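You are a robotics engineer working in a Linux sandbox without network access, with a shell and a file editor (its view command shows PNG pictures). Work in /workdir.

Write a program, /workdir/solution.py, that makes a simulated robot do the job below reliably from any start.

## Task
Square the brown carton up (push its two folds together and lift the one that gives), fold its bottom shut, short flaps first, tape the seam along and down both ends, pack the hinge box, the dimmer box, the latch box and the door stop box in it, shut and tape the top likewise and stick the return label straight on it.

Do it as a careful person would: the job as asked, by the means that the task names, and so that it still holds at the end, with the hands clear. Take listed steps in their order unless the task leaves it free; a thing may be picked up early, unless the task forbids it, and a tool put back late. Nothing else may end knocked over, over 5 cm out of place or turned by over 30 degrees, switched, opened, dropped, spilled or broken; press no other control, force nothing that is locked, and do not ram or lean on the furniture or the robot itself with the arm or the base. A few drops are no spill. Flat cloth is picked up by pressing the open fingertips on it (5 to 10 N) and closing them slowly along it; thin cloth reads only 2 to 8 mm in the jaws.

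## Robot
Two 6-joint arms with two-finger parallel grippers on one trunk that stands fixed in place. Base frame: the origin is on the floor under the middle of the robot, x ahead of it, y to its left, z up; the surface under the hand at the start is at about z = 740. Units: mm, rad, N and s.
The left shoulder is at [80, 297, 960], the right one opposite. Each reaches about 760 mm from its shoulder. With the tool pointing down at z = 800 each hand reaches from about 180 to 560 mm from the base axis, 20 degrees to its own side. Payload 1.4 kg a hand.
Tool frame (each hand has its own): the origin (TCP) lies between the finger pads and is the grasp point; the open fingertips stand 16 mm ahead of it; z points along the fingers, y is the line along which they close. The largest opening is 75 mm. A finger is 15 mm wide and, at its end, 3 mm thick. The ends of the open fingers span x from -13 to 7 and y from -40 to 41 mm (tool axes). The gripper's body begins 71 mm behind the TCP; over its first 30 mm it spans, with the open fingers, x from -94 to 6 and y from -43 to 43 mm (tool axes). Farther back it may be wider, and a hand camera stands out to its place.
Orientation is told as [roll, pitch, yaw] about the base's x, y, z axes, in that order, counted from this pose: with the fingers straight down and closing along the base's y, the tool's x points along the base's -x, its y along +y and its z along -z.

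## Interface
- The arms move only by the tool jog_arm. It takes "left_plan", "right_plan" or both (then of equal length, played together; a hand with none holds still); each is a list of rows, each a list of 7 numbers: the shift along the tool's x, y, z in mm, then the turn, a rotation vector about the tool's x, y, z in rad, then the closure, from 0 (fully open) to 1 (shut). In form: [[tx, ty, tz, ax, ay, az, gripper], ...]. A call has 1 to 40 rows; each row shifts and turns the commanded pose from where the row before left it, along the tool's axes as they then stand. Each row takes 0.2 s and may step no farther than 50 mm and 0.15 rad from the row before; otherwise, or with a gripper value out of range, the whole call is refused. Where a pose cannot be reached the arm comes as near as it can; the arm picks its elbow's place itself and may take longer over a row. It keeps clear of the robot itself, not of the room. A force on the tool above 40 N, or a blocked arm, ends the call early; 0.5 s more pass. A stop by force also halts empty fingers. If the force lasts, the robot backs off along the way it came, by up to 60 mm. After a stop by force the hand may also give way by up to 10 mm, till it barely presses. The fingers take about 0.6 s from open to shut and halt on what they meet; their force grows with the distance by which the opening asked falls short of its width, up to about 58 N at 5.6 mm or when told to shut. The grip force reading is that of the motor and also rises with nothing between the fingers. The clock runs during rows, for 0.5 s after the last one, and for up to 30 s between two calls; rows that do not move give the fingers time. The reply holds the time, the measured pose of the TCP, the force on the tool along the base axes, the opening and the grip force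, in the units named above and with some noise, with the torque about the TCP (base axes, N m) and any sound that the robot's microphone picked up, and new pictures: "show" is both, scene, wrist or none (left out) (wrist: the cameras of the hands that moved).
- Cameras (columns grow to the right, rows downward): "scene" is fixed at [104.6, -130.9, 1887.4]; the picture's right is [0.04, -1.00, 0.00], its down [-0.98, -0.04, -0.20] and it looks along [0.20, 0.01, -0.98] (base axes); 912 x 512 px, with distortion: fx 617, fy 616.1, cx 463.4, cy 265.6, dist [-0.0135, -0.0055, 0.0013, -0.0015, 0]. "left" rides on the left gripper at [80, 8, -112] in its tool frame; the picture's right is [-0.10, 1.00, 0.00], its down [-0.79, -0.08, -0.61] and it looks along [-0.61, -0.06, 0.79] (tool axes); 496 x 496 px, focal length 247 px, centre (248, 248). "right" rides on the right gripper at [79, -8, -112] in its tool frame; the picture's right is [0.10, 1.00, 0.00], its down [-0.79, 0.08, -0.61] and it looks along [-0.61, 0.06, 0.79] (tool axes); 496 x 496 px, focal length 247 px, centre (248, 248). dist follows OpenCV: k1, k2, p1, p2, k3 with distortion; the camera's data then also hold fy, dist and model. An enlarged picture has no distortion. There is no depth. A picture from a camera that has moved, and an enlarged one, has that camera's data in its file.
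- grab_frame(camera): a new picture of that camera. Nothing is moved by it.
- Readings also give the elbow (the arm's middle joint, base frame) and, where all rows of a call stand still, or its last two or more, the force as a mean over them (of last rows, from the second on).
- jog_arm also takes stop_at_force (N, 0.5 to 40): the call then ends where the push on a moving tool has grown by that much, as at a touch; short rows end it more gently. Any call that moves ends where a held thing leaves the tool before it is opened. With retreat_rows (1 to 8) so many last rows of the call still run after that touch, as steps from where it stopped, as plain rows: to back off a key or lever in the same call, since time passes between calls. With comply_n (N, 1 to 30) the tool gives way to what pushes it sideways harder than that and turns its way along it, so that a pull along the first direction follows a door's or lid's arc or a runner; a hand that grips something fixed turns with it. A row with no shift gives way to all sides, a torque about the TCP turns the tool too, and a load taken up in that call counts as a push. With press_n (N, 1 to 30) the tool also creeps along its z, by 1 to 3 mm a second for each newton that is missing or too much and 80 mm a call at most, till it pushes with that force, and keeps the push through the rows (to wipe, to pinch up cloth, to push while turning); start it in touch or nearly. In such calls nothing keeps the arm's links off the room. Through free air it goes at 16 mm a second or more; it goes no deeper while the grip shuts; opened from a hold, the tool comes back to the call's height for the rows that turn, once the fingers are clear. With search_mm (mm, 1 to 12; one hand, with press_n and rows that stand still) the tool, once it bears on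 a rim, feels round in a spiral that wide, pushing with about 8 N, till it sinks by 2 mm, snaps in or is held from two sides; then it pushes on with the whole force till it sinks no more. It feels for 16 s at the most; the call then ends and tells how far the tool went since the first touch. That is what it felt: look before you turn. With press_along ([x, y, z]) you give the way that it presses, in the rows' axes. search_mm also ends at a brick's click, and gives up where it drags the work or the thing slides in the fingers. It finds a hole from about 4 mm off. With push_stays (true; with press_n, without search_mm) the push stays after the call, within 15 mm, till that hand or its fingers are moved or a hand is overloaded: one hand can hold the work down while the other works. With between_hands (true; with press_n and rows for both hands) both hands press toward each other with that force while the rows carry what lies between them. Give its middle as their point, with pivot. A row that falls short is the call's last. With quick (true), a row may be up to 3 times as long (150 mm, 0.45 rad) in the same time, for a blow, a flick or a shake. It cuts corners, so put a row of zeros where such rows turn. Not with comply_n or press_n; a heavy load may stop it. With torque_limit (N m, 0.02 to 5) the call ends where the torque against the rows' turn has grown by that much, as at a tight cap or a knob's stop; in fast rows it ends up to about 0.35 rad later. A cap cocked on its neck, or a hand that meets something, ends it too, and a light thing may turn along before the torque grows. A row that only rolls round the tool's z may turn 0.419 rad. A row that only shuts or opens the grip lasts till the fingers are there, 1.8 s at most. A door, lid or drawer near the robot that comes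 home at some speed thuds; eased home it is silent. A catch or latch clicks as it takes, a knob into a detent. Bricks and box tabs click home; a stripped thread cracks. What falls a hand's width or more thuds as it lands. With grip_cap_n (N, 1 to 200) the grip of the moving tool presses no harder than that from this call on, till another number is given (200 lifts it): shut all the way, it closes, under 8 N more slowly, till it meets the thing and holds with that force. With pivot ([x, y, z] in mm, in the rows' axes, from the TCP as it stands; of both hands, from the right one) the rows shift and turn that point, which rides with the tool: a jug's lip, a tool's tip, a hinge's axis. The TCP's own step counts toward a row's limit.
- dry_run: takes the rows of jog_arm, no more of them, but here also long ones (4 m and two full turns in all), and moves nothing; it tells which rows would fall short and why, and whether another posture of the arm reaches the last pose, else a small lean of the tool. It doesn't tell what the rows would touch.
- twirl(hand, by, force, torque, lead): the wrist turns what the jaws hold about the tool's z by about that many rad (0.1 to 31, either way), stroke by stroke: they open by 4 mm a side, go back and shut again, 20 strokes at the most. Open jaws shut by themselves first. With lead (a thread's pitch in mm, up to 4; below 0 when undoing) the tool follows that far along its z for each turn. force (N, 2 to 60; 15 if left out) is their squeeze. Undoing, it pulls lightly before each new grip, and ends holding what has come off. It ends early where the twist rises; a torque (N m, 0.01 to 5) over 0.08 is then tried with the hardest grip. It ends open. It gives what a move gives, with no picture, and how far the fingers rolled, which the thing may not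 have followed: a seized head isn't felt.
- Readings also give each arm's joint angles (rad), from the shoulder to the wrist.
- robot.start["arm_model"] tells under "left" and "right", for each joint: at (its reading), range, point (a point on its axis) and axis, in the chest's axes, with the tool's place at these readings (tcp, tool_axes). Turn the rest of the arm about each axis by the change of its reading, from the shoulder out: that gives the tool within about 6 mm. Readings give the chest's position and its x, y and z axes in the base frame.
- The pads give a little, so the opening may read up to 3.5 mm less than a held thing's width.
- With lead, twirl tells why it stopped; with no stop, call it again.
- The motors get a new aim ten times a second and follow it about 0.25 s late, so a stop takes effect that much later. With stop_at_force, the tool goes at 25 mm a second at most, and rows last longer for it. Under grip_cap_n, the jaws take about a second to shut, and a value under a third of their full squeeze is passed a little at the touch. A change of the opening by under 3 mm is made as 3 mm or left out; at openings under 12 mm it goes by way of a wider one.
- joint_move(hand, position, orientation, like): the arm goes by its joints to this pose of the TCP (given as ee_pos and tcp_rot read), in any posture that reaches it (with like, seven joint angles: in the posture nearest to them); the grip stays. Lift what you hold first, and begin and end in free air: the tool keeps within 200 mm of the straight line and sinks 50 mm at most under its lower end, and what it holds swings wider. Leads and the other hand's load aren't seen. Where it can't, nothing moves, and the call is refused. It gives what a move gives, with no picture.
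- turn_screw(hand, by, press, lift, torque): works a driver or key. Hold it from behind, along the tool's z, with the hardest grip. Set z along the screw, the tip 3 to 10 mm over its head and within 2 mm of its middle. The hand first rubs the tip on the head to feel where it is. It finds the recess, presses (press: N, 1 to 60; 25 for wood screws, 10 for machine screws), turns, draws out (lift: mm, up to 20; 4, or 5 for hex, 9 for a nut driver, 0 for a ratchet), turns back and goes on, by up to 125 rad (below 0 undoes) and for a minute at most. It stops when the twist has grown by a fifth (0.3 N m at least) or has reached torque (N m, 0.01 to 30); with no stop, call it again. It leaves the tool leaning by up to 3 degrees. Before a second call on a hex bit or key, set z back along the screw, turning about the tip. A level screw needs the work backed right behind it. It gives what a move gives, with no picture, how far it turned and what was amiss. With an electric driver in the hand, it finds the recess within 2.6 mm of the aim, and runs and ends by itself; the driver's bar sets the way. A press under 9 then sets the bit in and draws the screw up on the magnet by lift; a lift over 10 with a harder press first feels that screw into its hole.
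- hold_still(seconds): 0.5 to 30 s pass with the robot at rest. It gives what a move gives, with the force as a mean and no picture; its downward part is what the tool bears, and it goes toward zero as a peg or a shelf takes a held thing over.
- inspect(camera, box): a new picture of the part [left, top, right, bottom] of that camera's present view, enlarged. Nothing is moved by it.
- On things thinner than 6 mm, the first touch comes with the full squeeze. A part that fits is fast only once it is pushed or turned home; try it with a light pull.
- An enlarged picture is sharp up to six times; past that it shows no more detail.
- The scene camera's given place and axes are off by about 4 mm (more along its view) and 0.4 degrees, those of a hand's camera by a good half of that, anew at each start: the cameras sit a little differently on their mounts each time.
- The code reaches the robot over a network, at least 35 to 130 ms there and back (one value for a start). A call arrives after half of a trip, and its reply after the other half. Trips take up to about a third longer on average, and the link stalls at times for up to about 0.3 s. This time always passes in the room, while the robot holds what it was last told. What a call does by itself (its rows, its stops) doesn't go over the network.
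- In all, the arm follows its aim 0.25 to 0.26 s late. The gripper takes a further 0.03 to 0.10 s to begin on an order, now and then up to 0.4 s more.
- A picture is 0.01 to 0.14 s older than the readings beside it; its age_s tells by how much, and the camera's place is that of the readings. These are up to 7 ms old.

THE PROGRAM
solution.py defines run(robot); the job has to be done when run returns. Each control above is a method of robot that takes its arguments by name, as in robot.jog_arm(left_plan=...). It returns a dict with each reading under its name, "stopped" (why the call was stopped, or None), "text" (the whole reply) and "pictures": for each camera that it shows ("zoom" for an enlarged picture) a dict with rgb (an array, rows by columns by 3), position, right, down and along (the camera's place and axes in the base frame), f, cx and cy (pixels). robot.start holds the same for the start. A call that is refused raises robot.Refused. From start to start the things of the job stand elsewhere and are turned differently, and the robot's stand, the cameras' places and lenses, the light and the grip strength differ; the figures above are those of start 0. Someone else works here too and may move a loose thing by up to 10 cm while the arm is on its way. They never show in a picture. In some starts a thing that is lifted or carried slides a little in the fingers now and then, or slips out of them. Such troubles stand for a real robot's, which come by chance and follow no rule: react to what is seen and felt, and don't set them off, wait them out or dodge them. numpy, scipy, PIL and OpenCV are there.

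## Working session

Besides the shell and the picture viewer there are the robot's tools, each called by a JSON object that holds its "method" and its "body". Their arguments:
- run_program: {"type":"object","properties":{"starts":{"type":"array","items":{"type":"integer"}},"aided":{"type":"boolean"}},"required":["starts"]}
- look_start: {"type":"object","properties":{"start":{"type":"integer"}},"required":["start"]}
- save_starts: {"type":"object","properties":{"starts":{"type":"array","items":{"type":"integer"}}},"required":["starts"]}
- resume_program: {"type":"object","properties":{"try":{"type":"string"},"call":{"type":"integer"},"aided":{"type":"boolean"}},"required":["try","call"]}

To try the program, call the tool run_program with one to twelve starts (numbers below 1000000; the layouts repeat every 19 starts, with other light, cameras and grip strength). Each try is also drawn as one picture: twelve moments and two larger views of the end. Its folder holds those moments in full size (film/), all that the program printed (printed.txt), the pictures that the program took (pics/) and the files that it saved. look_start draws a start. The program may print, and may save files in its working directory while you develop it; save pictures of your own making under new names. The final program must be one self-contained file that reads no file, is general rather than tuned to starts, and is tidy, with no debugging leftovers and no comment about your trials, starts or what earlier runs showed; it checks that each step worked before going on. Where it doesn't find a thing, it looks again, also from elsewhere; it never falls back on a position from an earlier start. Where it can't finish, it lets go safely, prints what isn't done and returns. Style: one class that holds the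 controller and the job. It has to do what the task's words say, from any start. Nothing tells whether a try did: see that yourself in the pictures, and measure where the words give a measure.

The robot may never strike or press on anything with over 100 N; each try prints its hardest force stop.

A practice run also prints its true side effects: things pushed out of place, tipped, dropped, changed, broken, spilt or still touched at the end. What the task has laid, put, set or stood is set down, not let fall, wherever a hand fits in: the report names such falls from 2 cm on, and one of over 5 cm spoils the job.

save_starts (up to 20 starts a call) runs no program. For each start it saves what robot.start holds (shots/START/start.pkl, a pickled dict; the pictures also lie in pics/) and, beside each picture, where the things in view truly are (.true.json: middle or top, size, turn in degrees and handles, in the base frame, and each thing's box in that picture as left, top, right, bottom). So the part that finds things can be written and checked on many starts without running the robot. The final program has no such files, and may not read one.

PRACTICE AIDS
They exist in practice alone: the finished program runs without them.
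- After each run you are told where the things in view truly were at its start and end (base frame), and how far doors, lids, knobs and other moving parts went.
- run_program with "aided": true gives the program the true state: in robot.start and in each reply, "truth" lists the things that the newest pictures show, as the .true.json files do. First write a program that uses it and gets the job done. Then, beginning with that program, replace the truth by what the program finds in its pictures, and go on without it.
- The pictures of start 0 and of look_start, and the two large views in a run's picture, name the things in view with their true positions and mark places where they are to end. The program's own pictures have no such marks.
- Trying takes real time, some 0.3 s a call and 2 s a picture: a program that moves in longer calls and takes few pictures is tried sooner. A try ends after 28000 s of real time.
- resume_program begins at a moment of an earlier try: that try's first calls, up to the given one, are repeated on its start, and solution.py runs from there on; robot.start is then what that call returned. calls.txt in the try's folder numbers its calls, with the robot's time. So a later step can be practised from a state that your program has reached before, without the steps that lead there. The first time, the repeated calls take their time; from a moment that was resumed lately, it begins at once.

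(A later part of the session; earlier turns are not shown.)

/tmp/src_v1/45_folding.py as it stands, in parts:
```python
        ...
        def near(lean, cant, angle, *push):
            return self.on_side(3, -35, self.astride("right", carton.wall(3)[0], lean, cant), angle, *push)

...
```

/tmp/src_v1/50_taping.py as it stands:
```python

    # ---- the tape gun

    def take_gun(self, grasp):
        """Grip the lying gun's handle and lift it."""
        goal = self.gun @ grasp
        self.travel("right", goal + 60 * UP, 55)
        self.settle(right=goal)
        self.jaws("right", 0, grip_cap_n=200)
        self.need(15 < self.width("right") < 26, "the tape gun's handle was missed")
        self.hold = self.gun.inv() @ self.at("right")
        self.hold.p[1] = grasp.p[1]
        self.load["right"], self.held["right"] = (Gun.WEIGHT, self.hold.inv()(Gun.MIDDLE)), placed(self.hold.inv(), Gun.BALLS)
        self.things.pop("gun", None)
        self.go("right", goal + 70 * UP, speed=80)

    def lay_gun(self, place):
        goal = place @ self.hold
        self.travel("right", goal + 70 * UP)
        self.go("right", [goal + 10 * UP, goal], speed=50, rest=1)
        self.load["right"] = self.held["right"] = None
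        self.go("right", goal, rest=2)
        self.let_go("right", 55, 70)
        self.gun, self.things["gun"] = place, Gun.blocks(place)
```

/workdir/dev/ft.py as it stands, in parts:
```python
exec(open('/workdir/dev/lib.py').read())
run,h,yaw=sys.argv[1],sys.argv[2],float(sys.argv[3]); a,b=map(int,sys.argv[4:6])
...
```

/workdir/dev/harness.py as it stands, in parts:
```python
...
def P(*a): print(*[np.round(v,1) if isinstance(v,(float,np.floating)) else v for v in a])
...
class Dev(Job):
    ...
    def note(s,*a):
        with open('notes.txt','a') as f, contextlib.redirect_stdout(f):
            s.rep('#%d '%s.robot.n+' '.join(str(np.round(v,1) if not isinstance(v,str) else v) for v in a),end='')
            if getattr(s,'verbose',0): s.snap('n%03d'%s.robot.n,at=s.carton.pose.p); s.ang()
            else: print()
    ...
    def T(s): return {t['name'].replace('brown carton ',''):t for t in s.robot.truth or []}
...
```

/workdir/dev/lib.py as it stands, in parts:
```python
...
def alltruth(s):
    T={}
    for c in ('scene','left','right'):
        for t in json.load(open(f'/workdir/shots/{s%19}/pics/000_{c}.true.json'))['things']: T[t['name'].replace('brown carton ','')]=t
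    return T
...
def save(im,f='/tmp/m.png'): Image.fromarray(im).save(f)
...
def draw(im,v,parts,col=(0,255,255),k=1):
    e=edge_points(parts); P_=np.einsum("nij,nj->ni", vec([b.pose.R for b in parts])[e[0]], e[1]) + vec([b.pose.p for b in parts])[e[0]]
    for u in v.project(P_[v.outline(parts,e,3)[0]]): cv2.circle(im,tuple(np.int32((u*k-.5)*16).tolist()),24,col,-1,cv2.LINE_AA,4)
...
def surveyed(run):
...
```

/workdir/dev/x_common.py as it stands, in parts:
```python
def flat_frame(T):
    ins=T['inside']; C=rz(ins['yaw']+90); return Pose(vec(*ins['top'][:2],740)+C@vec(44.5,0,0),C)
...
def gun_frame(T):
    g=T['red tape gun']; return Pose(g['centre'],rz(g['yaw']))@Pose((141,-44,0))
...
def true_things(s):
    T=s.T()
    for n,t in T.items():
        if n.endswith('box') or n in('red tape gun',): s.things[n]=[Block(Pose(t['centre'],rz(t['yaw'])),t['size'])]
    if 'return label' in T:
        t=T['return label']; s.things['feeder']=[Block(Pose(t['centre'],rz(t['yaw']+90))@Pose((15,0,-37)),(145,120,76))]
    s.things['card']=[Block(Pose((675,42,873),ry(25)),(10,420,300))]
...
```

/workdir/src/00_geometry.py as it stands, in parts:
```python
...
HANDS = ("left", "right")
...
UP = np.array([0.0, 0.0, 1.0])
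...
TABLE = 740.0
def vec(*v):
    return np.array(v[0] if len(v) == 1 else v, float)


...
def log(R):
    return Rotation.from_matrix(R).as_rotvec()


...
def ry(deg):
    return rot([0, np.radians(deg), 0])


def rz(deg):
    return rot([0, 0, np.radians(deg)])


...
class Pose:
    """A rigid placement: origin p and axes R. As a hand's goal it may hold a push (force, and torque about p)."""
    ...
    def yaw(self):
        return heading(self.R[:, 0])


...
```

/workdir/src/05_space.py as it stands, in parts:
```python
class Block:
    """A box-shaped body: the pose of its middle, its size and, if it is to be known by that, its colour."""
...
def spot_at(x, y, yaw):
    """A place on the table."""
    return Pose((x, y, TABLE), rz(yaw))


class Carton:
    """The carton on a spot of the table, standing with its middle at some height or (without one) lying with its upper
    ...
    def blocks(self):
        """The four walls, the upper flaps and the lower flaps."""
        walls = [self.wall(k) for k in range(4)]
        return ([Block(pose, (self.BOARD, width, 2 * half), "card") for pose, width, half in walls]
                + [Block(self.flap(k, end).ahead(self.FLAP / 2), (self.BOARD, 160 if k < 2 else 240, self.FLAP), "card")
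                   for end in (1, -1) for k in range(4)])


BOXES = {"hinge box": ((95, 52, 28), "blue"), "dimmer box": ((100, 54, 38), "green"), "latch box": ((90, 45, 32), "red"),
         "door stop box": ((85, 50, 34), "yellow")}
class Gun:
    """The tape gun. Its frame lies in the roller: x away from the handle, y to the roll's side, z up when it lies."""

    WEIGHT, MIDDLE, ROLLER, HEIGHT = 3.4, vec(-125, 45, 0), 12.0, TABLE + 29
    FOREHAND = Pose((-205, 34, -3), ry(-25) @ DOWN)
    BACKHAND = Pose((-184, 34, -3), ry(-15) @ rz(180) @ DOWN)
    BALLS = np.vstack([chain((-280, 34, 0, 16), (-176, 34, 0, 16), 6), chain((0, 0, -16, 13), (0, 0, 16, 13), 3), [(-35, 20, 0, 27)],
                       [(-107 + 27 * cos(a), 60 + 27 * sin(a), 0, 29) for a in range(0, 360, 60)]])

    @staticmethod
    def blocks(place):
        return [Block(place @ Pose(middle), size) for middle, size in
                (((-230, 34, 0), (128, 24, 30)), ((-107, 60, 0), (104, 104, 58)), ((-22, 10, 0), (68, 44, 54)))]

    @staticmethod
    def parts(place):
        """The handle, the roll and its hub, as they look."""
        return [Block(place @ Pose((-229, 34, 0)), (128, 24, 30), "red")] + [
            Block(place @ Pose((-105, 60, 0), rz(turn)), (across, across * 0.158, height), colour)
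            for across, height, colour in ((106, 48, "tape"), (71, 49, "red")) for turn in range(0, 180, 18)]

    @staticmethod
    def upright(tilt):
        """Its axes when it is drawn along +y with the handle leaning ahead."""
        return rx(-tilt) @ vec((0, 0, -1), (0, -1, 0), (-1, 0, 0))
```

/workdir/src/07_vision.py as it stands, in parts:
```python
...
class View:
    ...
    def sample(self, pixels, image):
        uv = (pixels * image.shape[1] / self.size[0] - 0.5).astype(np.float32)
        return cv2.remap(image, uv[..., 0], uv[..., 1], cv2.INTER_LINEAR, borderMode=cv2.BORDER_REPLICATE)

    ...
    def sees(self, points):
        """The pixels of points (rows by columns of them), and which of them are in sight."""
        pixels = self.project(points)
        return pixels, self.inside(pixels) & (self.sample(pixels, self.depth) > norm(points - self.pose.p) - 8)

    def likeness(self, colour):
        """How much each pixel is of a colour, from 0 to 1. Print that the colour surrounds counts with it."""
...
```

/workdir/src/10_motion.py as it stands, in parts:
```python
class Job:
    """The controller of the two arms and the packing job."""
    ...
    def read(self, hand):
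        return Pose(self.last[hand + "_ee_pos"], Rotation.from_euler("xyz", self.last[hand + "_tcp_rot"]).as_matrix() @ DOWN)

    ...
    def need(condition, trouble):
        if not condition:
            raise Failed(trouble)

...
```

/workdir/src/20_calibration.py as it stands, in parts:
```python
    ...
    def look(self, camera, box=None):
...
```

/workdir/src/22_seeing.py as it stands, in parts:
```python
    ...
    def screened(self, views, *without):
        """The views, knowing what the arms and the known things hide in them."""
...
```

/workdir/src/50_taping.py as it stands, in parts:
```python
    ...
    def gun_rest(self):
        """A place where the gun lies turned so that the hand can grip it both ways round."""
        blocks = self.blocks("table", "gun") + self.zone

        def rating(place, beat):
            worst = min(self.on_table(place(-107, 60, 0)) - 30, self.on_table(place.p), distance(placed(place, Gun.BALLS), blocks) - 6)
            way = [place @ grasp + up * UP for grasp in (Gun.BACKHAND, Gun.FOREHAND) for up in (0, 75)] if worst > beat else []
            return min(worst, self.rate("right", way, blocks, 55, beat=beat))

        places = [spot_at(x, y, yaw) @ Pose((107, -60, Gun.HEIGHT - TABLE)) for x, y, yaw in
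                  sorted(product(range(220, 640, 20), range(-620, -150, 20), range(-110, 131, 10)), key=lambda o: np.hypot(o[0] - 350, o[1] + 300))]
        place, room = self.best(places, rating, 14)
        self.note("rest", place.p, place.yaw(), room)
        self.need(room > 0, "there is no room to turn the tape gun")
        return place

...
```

View /tmp/m.png

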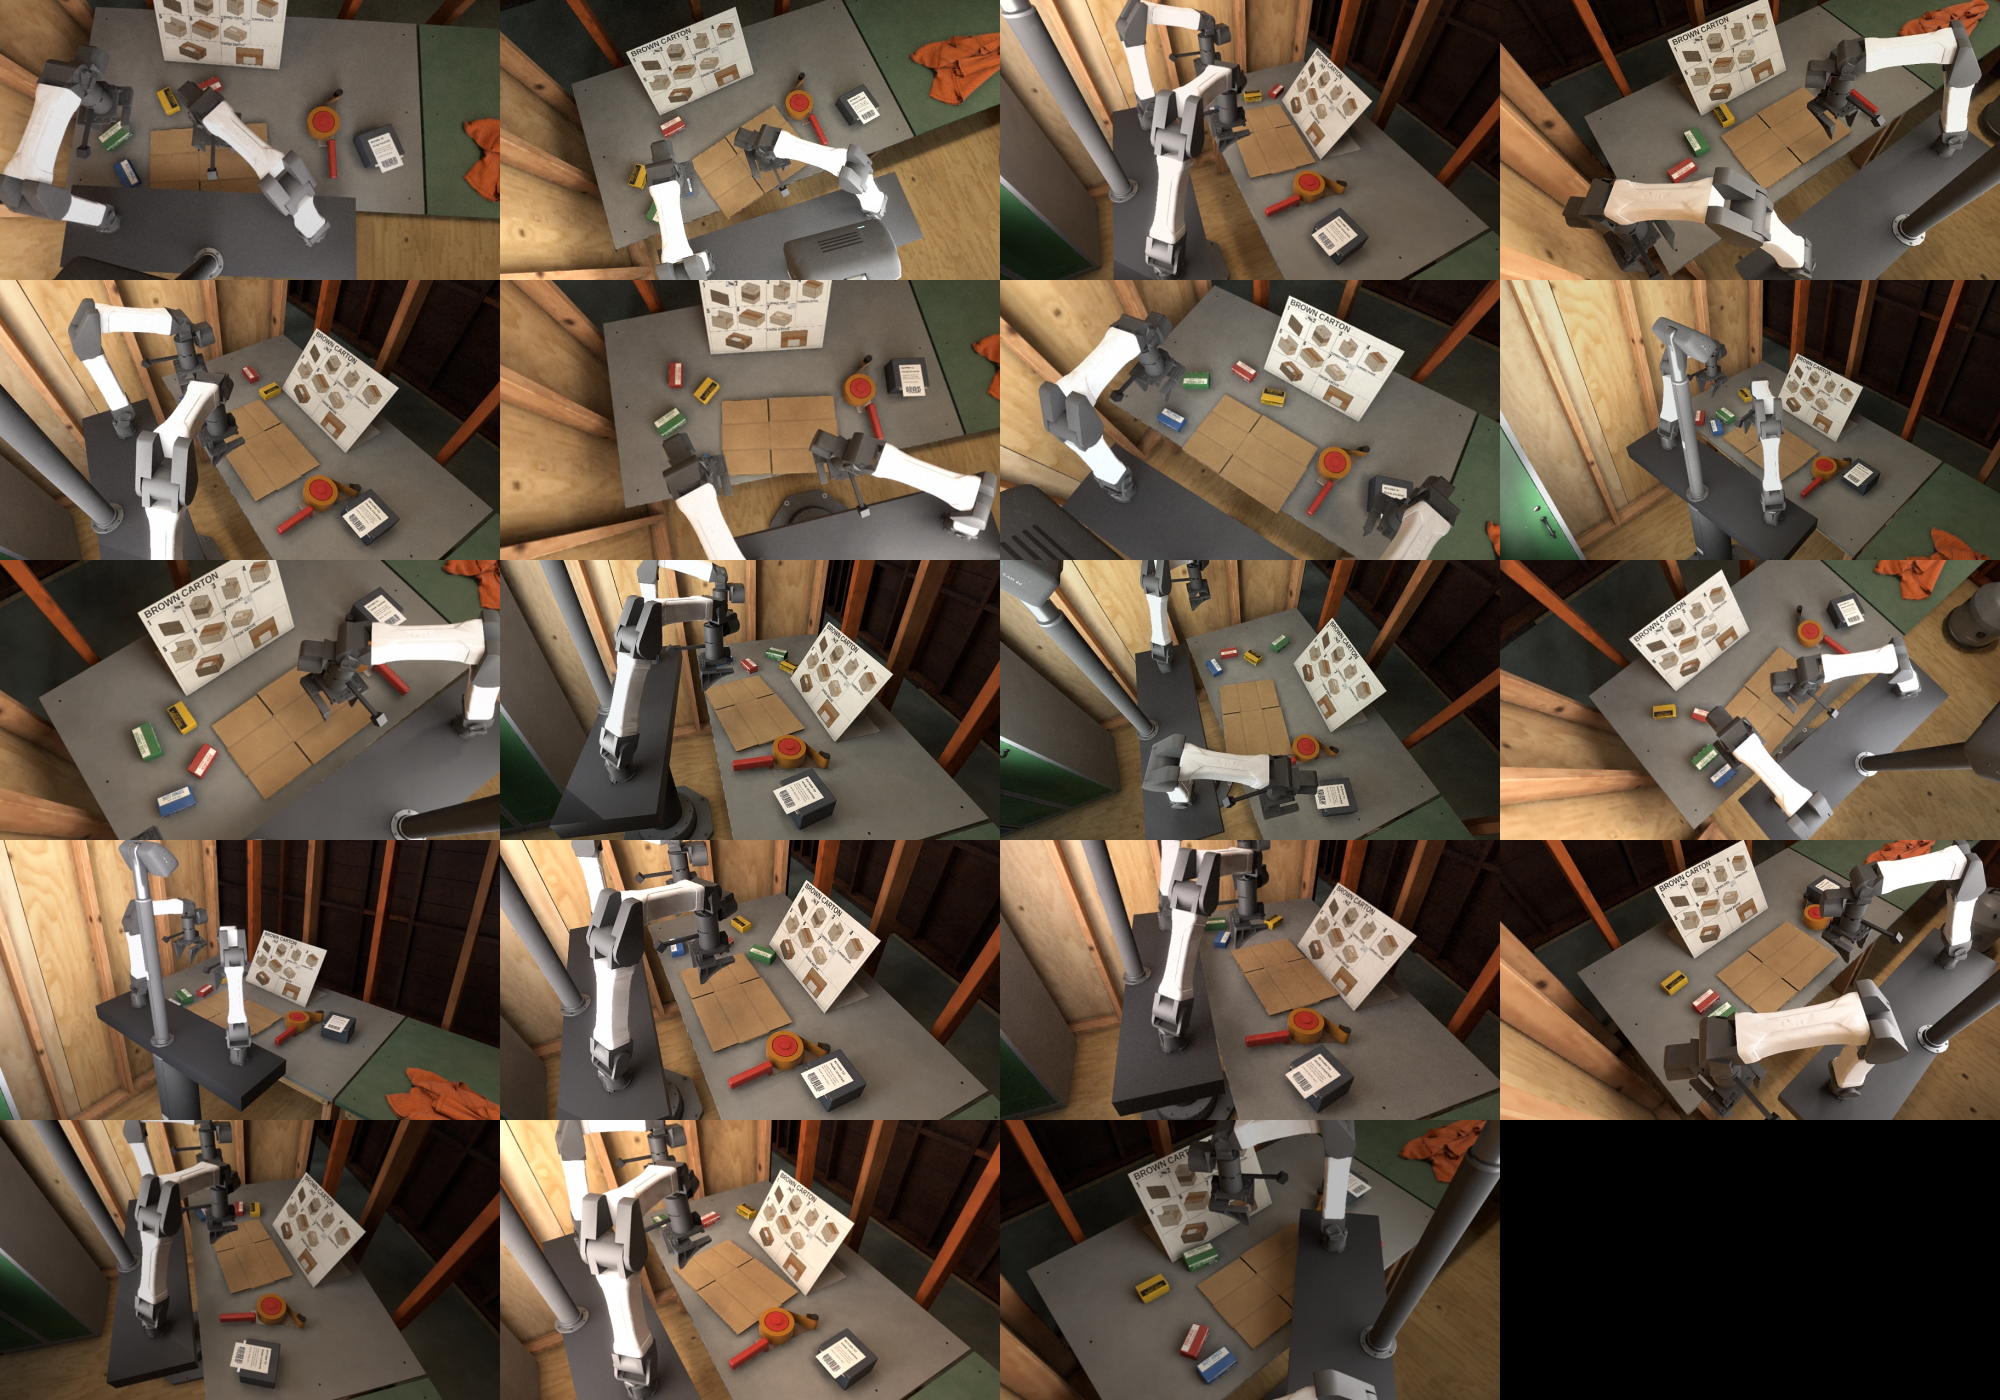

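```bash
cd /workdir && python3 - <<'E'
p='/workdir/src/05_space.py'; s=open(p).read()
s=s.replace('''        """The handle, the roll and its hub, as they look."""
        return [Block(place @ Pose((-229, 34, 0)), (128, 24, 30), "red")] + [''','''        """The handle, the tape on its way to the roller, the roll and its hub, as they look."""
        return [Block(place @ Pose((-229, 34, 0)), (128, 24, 30), "red"), Block(place @ Pose((-34, 39, 0), rz(-62)), (102, 1, 48), "tape")] + [''')
open(p,'w').write(s)
E
cat >> src/22_seeing.py <<'E'

    @staticmethod
    def hints(views, colour, height, across, yaws, near=(400, 0), within=760):
        """Seeds (x, y, yaw) where the cameras agree on a patch of a colour, at some height and of some size."""
        steps = np.arange(-within, within + 1, 8)
        grid = np.stack(np.meshgrid(near[0] + steps[abs(steps) < 560], near[1] + steps, TABLE + height), -1)[:, :, 0]
        like, count = 0.0, 0.7
        for view in views:
            pixels, seen = view.sees(grid)
            like, count = like + seen * view.sample(pixels, view.likeness(colour)), count + seen
        heat = cv2.GaussianBlur(like / count, (0, 0), across / 28) - 0.7 * cv2.GaussianBlur(like / count, (0, 0), across / 10)
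        peaks = heat == cv2.dilate(heat, np.ones((across // 8 | 1,) * 2))
        return [(x, y, yaw) for x, y, _ in grid[peaks][np.argsort(-heat[peaks])[:3]] for yaw in yaws]

    @staticmethod
    def locate(views, parts, seeds, **options):
        """The spot of a thing on the table, and how well the pictures bear it out."""
        x, score = fit(views, lambda x: parts(spot_at(*x)), seeds, (40, 40, 30), **options)
        return spot_at(*x), score

    def find_all(self, views):
        """Find everything on the table."""
        def leaflet(spot, thickness=1):
            return [Block(spot @ Pose((-67, 0, 0), ry(26.8)) @ Pose((thickness / 2, 0, 148.5)), (thickness, 420, 297), "white")]

        def label(spot):
            return [Block(spot + 75 * UP, (114, 76, 1), "white"), Block(spot @ Pose((26, 0, 37)), (118, 120, 74))]

        def search(name, parts, *hint, **options):
            seen = self.screened(views, name)
            spot, score = self.locate(seen, parts, self.hints(seen, *hint), **options)
            self.note(name, spot.p, spot.yaw(), score * 100)
            self.need(score > 0.3, "the %s is not to be seen" % name)
            return spot

        wide, ahead = (70, 70, 50, 30, 20, 12, 7, 4, 3), (0, -30, 30)
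        self.things["leaflet"] = leaflet(search("leaflet", leaflet, "white", 133, 200, ahead, reaches=wide), 40)
        self.put_gun(search("gun", lambda spot: Gun.parts(spot + Gun.HEIGHT * UP), "tape", 30, 110, range(0, 360, 30)) + Gun.HEIGHT * UP)
        self.things["feeder"] = label(search("feeder", label, "white", 75, 90, ahead))
        for name, (size, colour) in BOXES.items():
            def box(spot):
                return [Block(spot + size[2] / 2 * UP, size, colour)]

            self.things[name] = box(search(name, box, colour, size[2] / 2, 70, range(0, 180, 36)))
        self.carton = Carton(search("carton", lambda spot: Carton(spot, None, 2).blocks(), "card", 5, 300, ahead, reaches=wide), None, 2)
E
cat > /tmp/t1.py <<'E'
exec(open('/workdir/dev/lib.py').read())
Job.note=lambda s,*a:P(*a,'%.1fs'%(time.time()-t0))
Job.need=staticmethod(lambda *a:None)
def put_gun(s,g): s.gun=g; s.things['gun']=Gun.blocks(g)
Job.put_gun=put_gun; Gun.HEIGHT=29
ims=[]
for st in (8,2,18):
    j,V=surveyed('006_start%d'%st); t0=time.time(); j.find_all(V)
    for v in (V[-1],V[-2],V[-3],V[4]):
        im=v.rgb.copy()
        for n in list(j.things)+['carton']:
            j.screened([v],n); parts=Gun.parts(j.gun) if n=='gun' else j.carton.blocks() if n=='carton' else j.things[n]; draw(im,v,parts)
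        ims.append(cv2.resize(im,(int(im.shape[1]*496/im.shape[0]),496)))
save(cv2.resize(np.vstack([np.hstack(ims[i:i+4]) for i in (0,4,8)]),None,fx=.8,fy=.8,interpolation=cv2.INTER_AREA))
E
python3 /tmp/t1.py
```

```text
leaflet [676.9  43.9 740. ] 1.4 64.2 0.7s
gun [ 931.3 -705.8  740. ] 168.4 -16.8 9.5s
feeder [ 458.8 -397.3  740. ] 1.2 83.3 10.1s
hinge box [349.6 435.9 740. ] 77.8 58.9 11.0s
dimmer box [538.7 417.4 740. ] -8.0 44.2 12.0s
latch box [402.7 316.8 740. ] 114.1 84.6 12.9s
door stop box [546.2 297.4 740. ] 179.0 67.9 13.9s
carton [351.7 124.5 740. ] 1.4 59.3 15.7s
leaflet [748.  187.6 740. ] -2.5 70.6 0.6s
gun [ 495.8 -128.1  740. ] 177.4 -26.4 11.2s
feeder [ 517.6 -341.8  740. ] 13.1 82.2 11.9s
hinge box [344.9 391.  740. ] 94.6 86.0 13.1s
dimmer box [424.4 538.8 740. ] 1.4 40.8 14.3s
latch box [678.5 465.  740. ] 36.4 56.1 15.2s
door stop box [550.2 466.3 740. ] -9.5 65.7 16.4s
carton [519.3 266.2 740. ] -3.0 68.0 19.1s
leaflet [ 442.2 -482.4  740. ] -45.4 18.6 0.6s
gun [243.7 690.7 740. ] -55.0 -6.7 9.4s
feeder [359.6 714.5 740. ] -55.9 5.0 10.1s
hinge box [348.8  51.3 740. ] 43.4 38.4 11.1s
dimmer box [ 447.1 -298.1  740. ] 31.9 39.0 12.2s
latch box [416.2 -10.7 740. ] 78.1 20.2 13.1s
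door stop box [ 568.6 -169.1  740. ] 42.6 52.4 14.5s
carton [ 268.6 -183.   740. ] -45.5 75.0 19.0s
```

View /tmp/m.png

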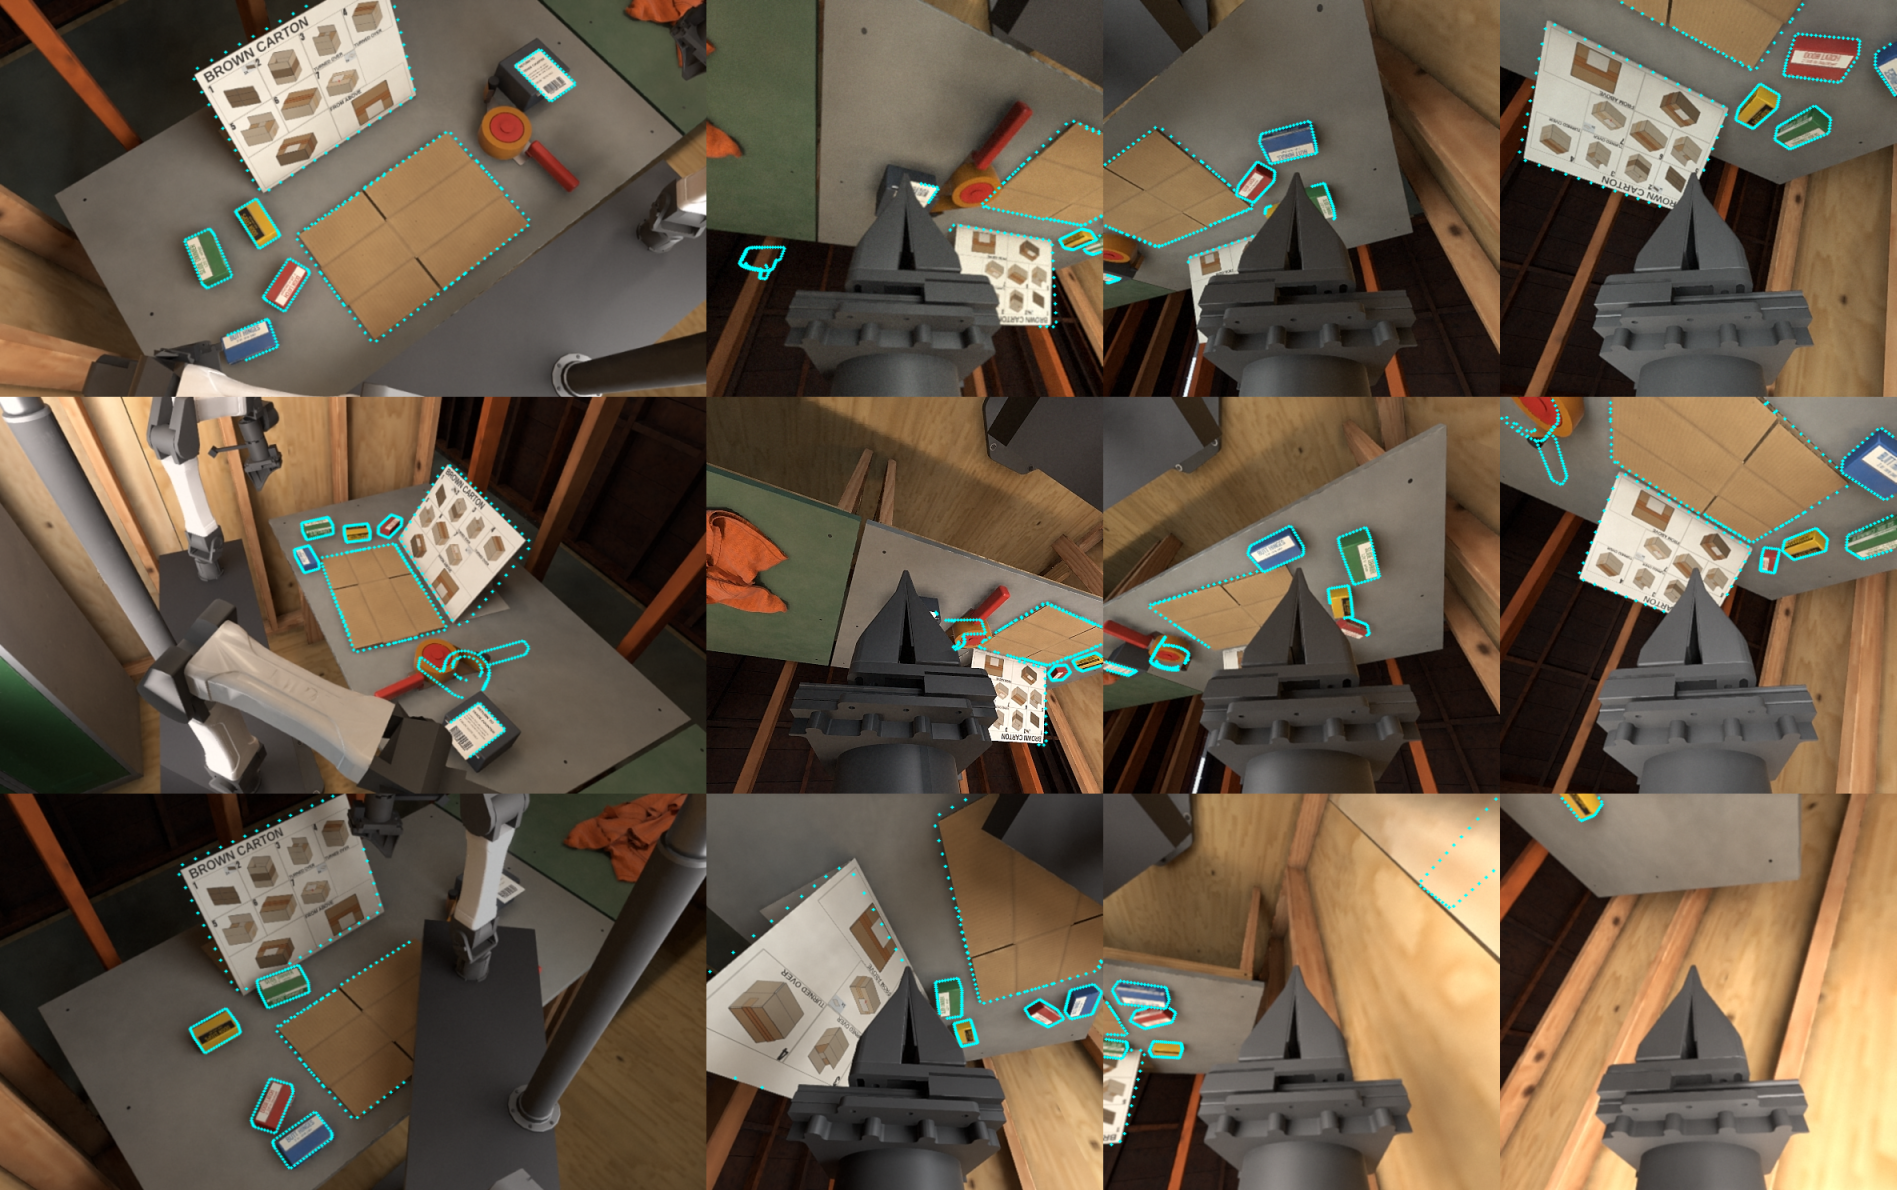

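```bash
cd /workdir && sed -i 's/search("gun", lambda spot: Gun.parts(spot + Gun.HEIGHT \* UP), "tape", 30, 110, range(0, 360, 30)) + Gun.HEIGHT \* UP)/search("gun", lambda spot: Gun.parts(spot @ Gun.LYING), "tape", 30, 110, range(0, 360, 45)) @ Gun.LYING)/' src/22_seeing.py && python3 - <<'E'
p='/workdir/src/05_space.py'; s=open(p).read()
s=s.replace("WEIGHT, MIDDLE, ROLLER, HEIGHT = 3.4, vec(-125, 45, 0), 12.0, TABLE + 29","WEIGHT, MIDDLE, ROLLER = 3.4, vec(-125, 45, 0), 12.0\n    LYING = Pose((105, -60, 29))  # from the spot under its roll")
open(p,'w').write(s)
p='/workdir/src/50_taping.py'; s=open(p).read()
s=s.replace("@ Pose((107, -60, Gun.HEIGHT - TABLE))","@ Gun.LYING")
open(p,'w').write(s)
E
cat > /tmp/t1.py <<'E'
exec(open('/workdir/dev/lib.py').read())
Job.note=lambda s,*a:P(*a,'%.1fs'%(time.time()-t0)) if a[0]=='gun' else 0
Job.need=staticmethod(lambda *a:None)
def put_gun(s,g): s.gun=g; s.things['gun']=Gun.blocks(g)
Job.put_gun=put_gun
for st in (8,2):
    j,V=surveyed('006_start%d'%st); t0=time.time(); j.find_all(V); T=alltruth(st)
    print({h:np.degrees(j.offset[h]) for h in HANDS},j.lens_error['scene'].p,np.degrees(log(j.lens_error['scene'].R))*10)
    for n in list(j.things)+['carton']:
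        j.screened(V,n); parts=Gun.parts(j.gun) if n=='gun' else j.carton.blocks() if n=='carton' else j.things[n]
        c=j.gun if n=='gun' else j.carton.spot if n=='carton' else parts[0].pose
        tr=gun_frame(T).p if n=='gun' else flat_frame(T).p if n=='carton' else T['return label']['centre'] if n=='feeder' else T.get(n,{'centre':c.p})['centre']
        def model(x):
            M=Pose(c.p+x[:3],rz(x[3]))@Pose(-c.p); return [Block(M@b.pose,b.size,b.colour) for b in parts]
        x,sc=fit(V,model,[np.zeros(4)],(30,30,30,20),(6,4,3,3,2,2))
        P(n,'err fixed z',c.p-tr,'free',c.p+x[:3]-tr,sc*100)
E
python3 /tmp/t1.py
```

```text
gun [ 413.  -255.3  740. ] 2.9 61.3 10.2s
{'left': array([-0.3,  0.1,  0.6, -0.9, -0.9, -2.1]), 'right': array([-1.2,  0.2,  0.6, -0.5, -3.3,  4.3])} [-4.1 -1.1 -2.4] [-2.3  0.3 -0.2]
leaflet err fixed z [0. 0. 0.] free [ 4.1  0.  -4.3] 53.9
gun err fixed z [-1.2 -2.3  0. ] free [-0.8 -2.4 -1.5] 59.8
feeder err fixed z [-5.2  5.7  0. ] free [-3.4  5.5 -2.2] 91.1
hinge box err fixed z [-2.4 -0.1  0. ] free [-2.  -0.  -1.1] 59.6
dimmer box err fixed z [-4.3 -0.6  0. ] free [-2.7 -0.6 -2.6] 46.1
latch box err fixed z [-2.3  0.8  0. ] free [-1.7  0.8 -1.7] 85.6
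door stop box err fixed z [-3.8  0.4  0. ] free [-2.1  0.4 -2.8] 68.0
carton err fixed z [-0.8  3.9  0. ] free [-1.8  1.1  1.8] 60.5
gun [ 548.2 -133.9  740. ] 6.6 62.2 10.9s
{'left': array([ 0.1, -0. ,  0.6,  0.4, -0.2,  2.1]), 'right': array([-0.3,  0. , -0.2,  1.5, -0.5,  0.4])} [-1.1  0.9 -1. ] [-1.1  0.5  2.8]
leaflet err fixed z [0. 0. 0.] free [ 0.6  0.4 -1.3] 39.7
gun err fixed z [ -5.  -10.1   0. ] free [ -5.6 -10.3   1.3] 60.8
feeder err fixed z [-6.4  0.2  0. ] free [-7.9 -0.1  1.5] 85.5
hinge box err fixed z [-5.1 -4.   0. ] free [-5.2 -4.   0.2] 84.2
dimmer box err fixed z [-6.6 -4.2  0. ] free [-5.9 -3.8 -1.1] 38.8
latch box err fixed z [-7.5 -5.   0. ] free [-7.2 -4.5 -1.5] 57.3
door stop box err fixed z [-6.8 -4.7  0. ] free [-6.  -4.7 -1.4] 62.9
carton err fixed z [-4.2 -0.7  0. ] free [-5.7  0.2  2.5] 70.8
```

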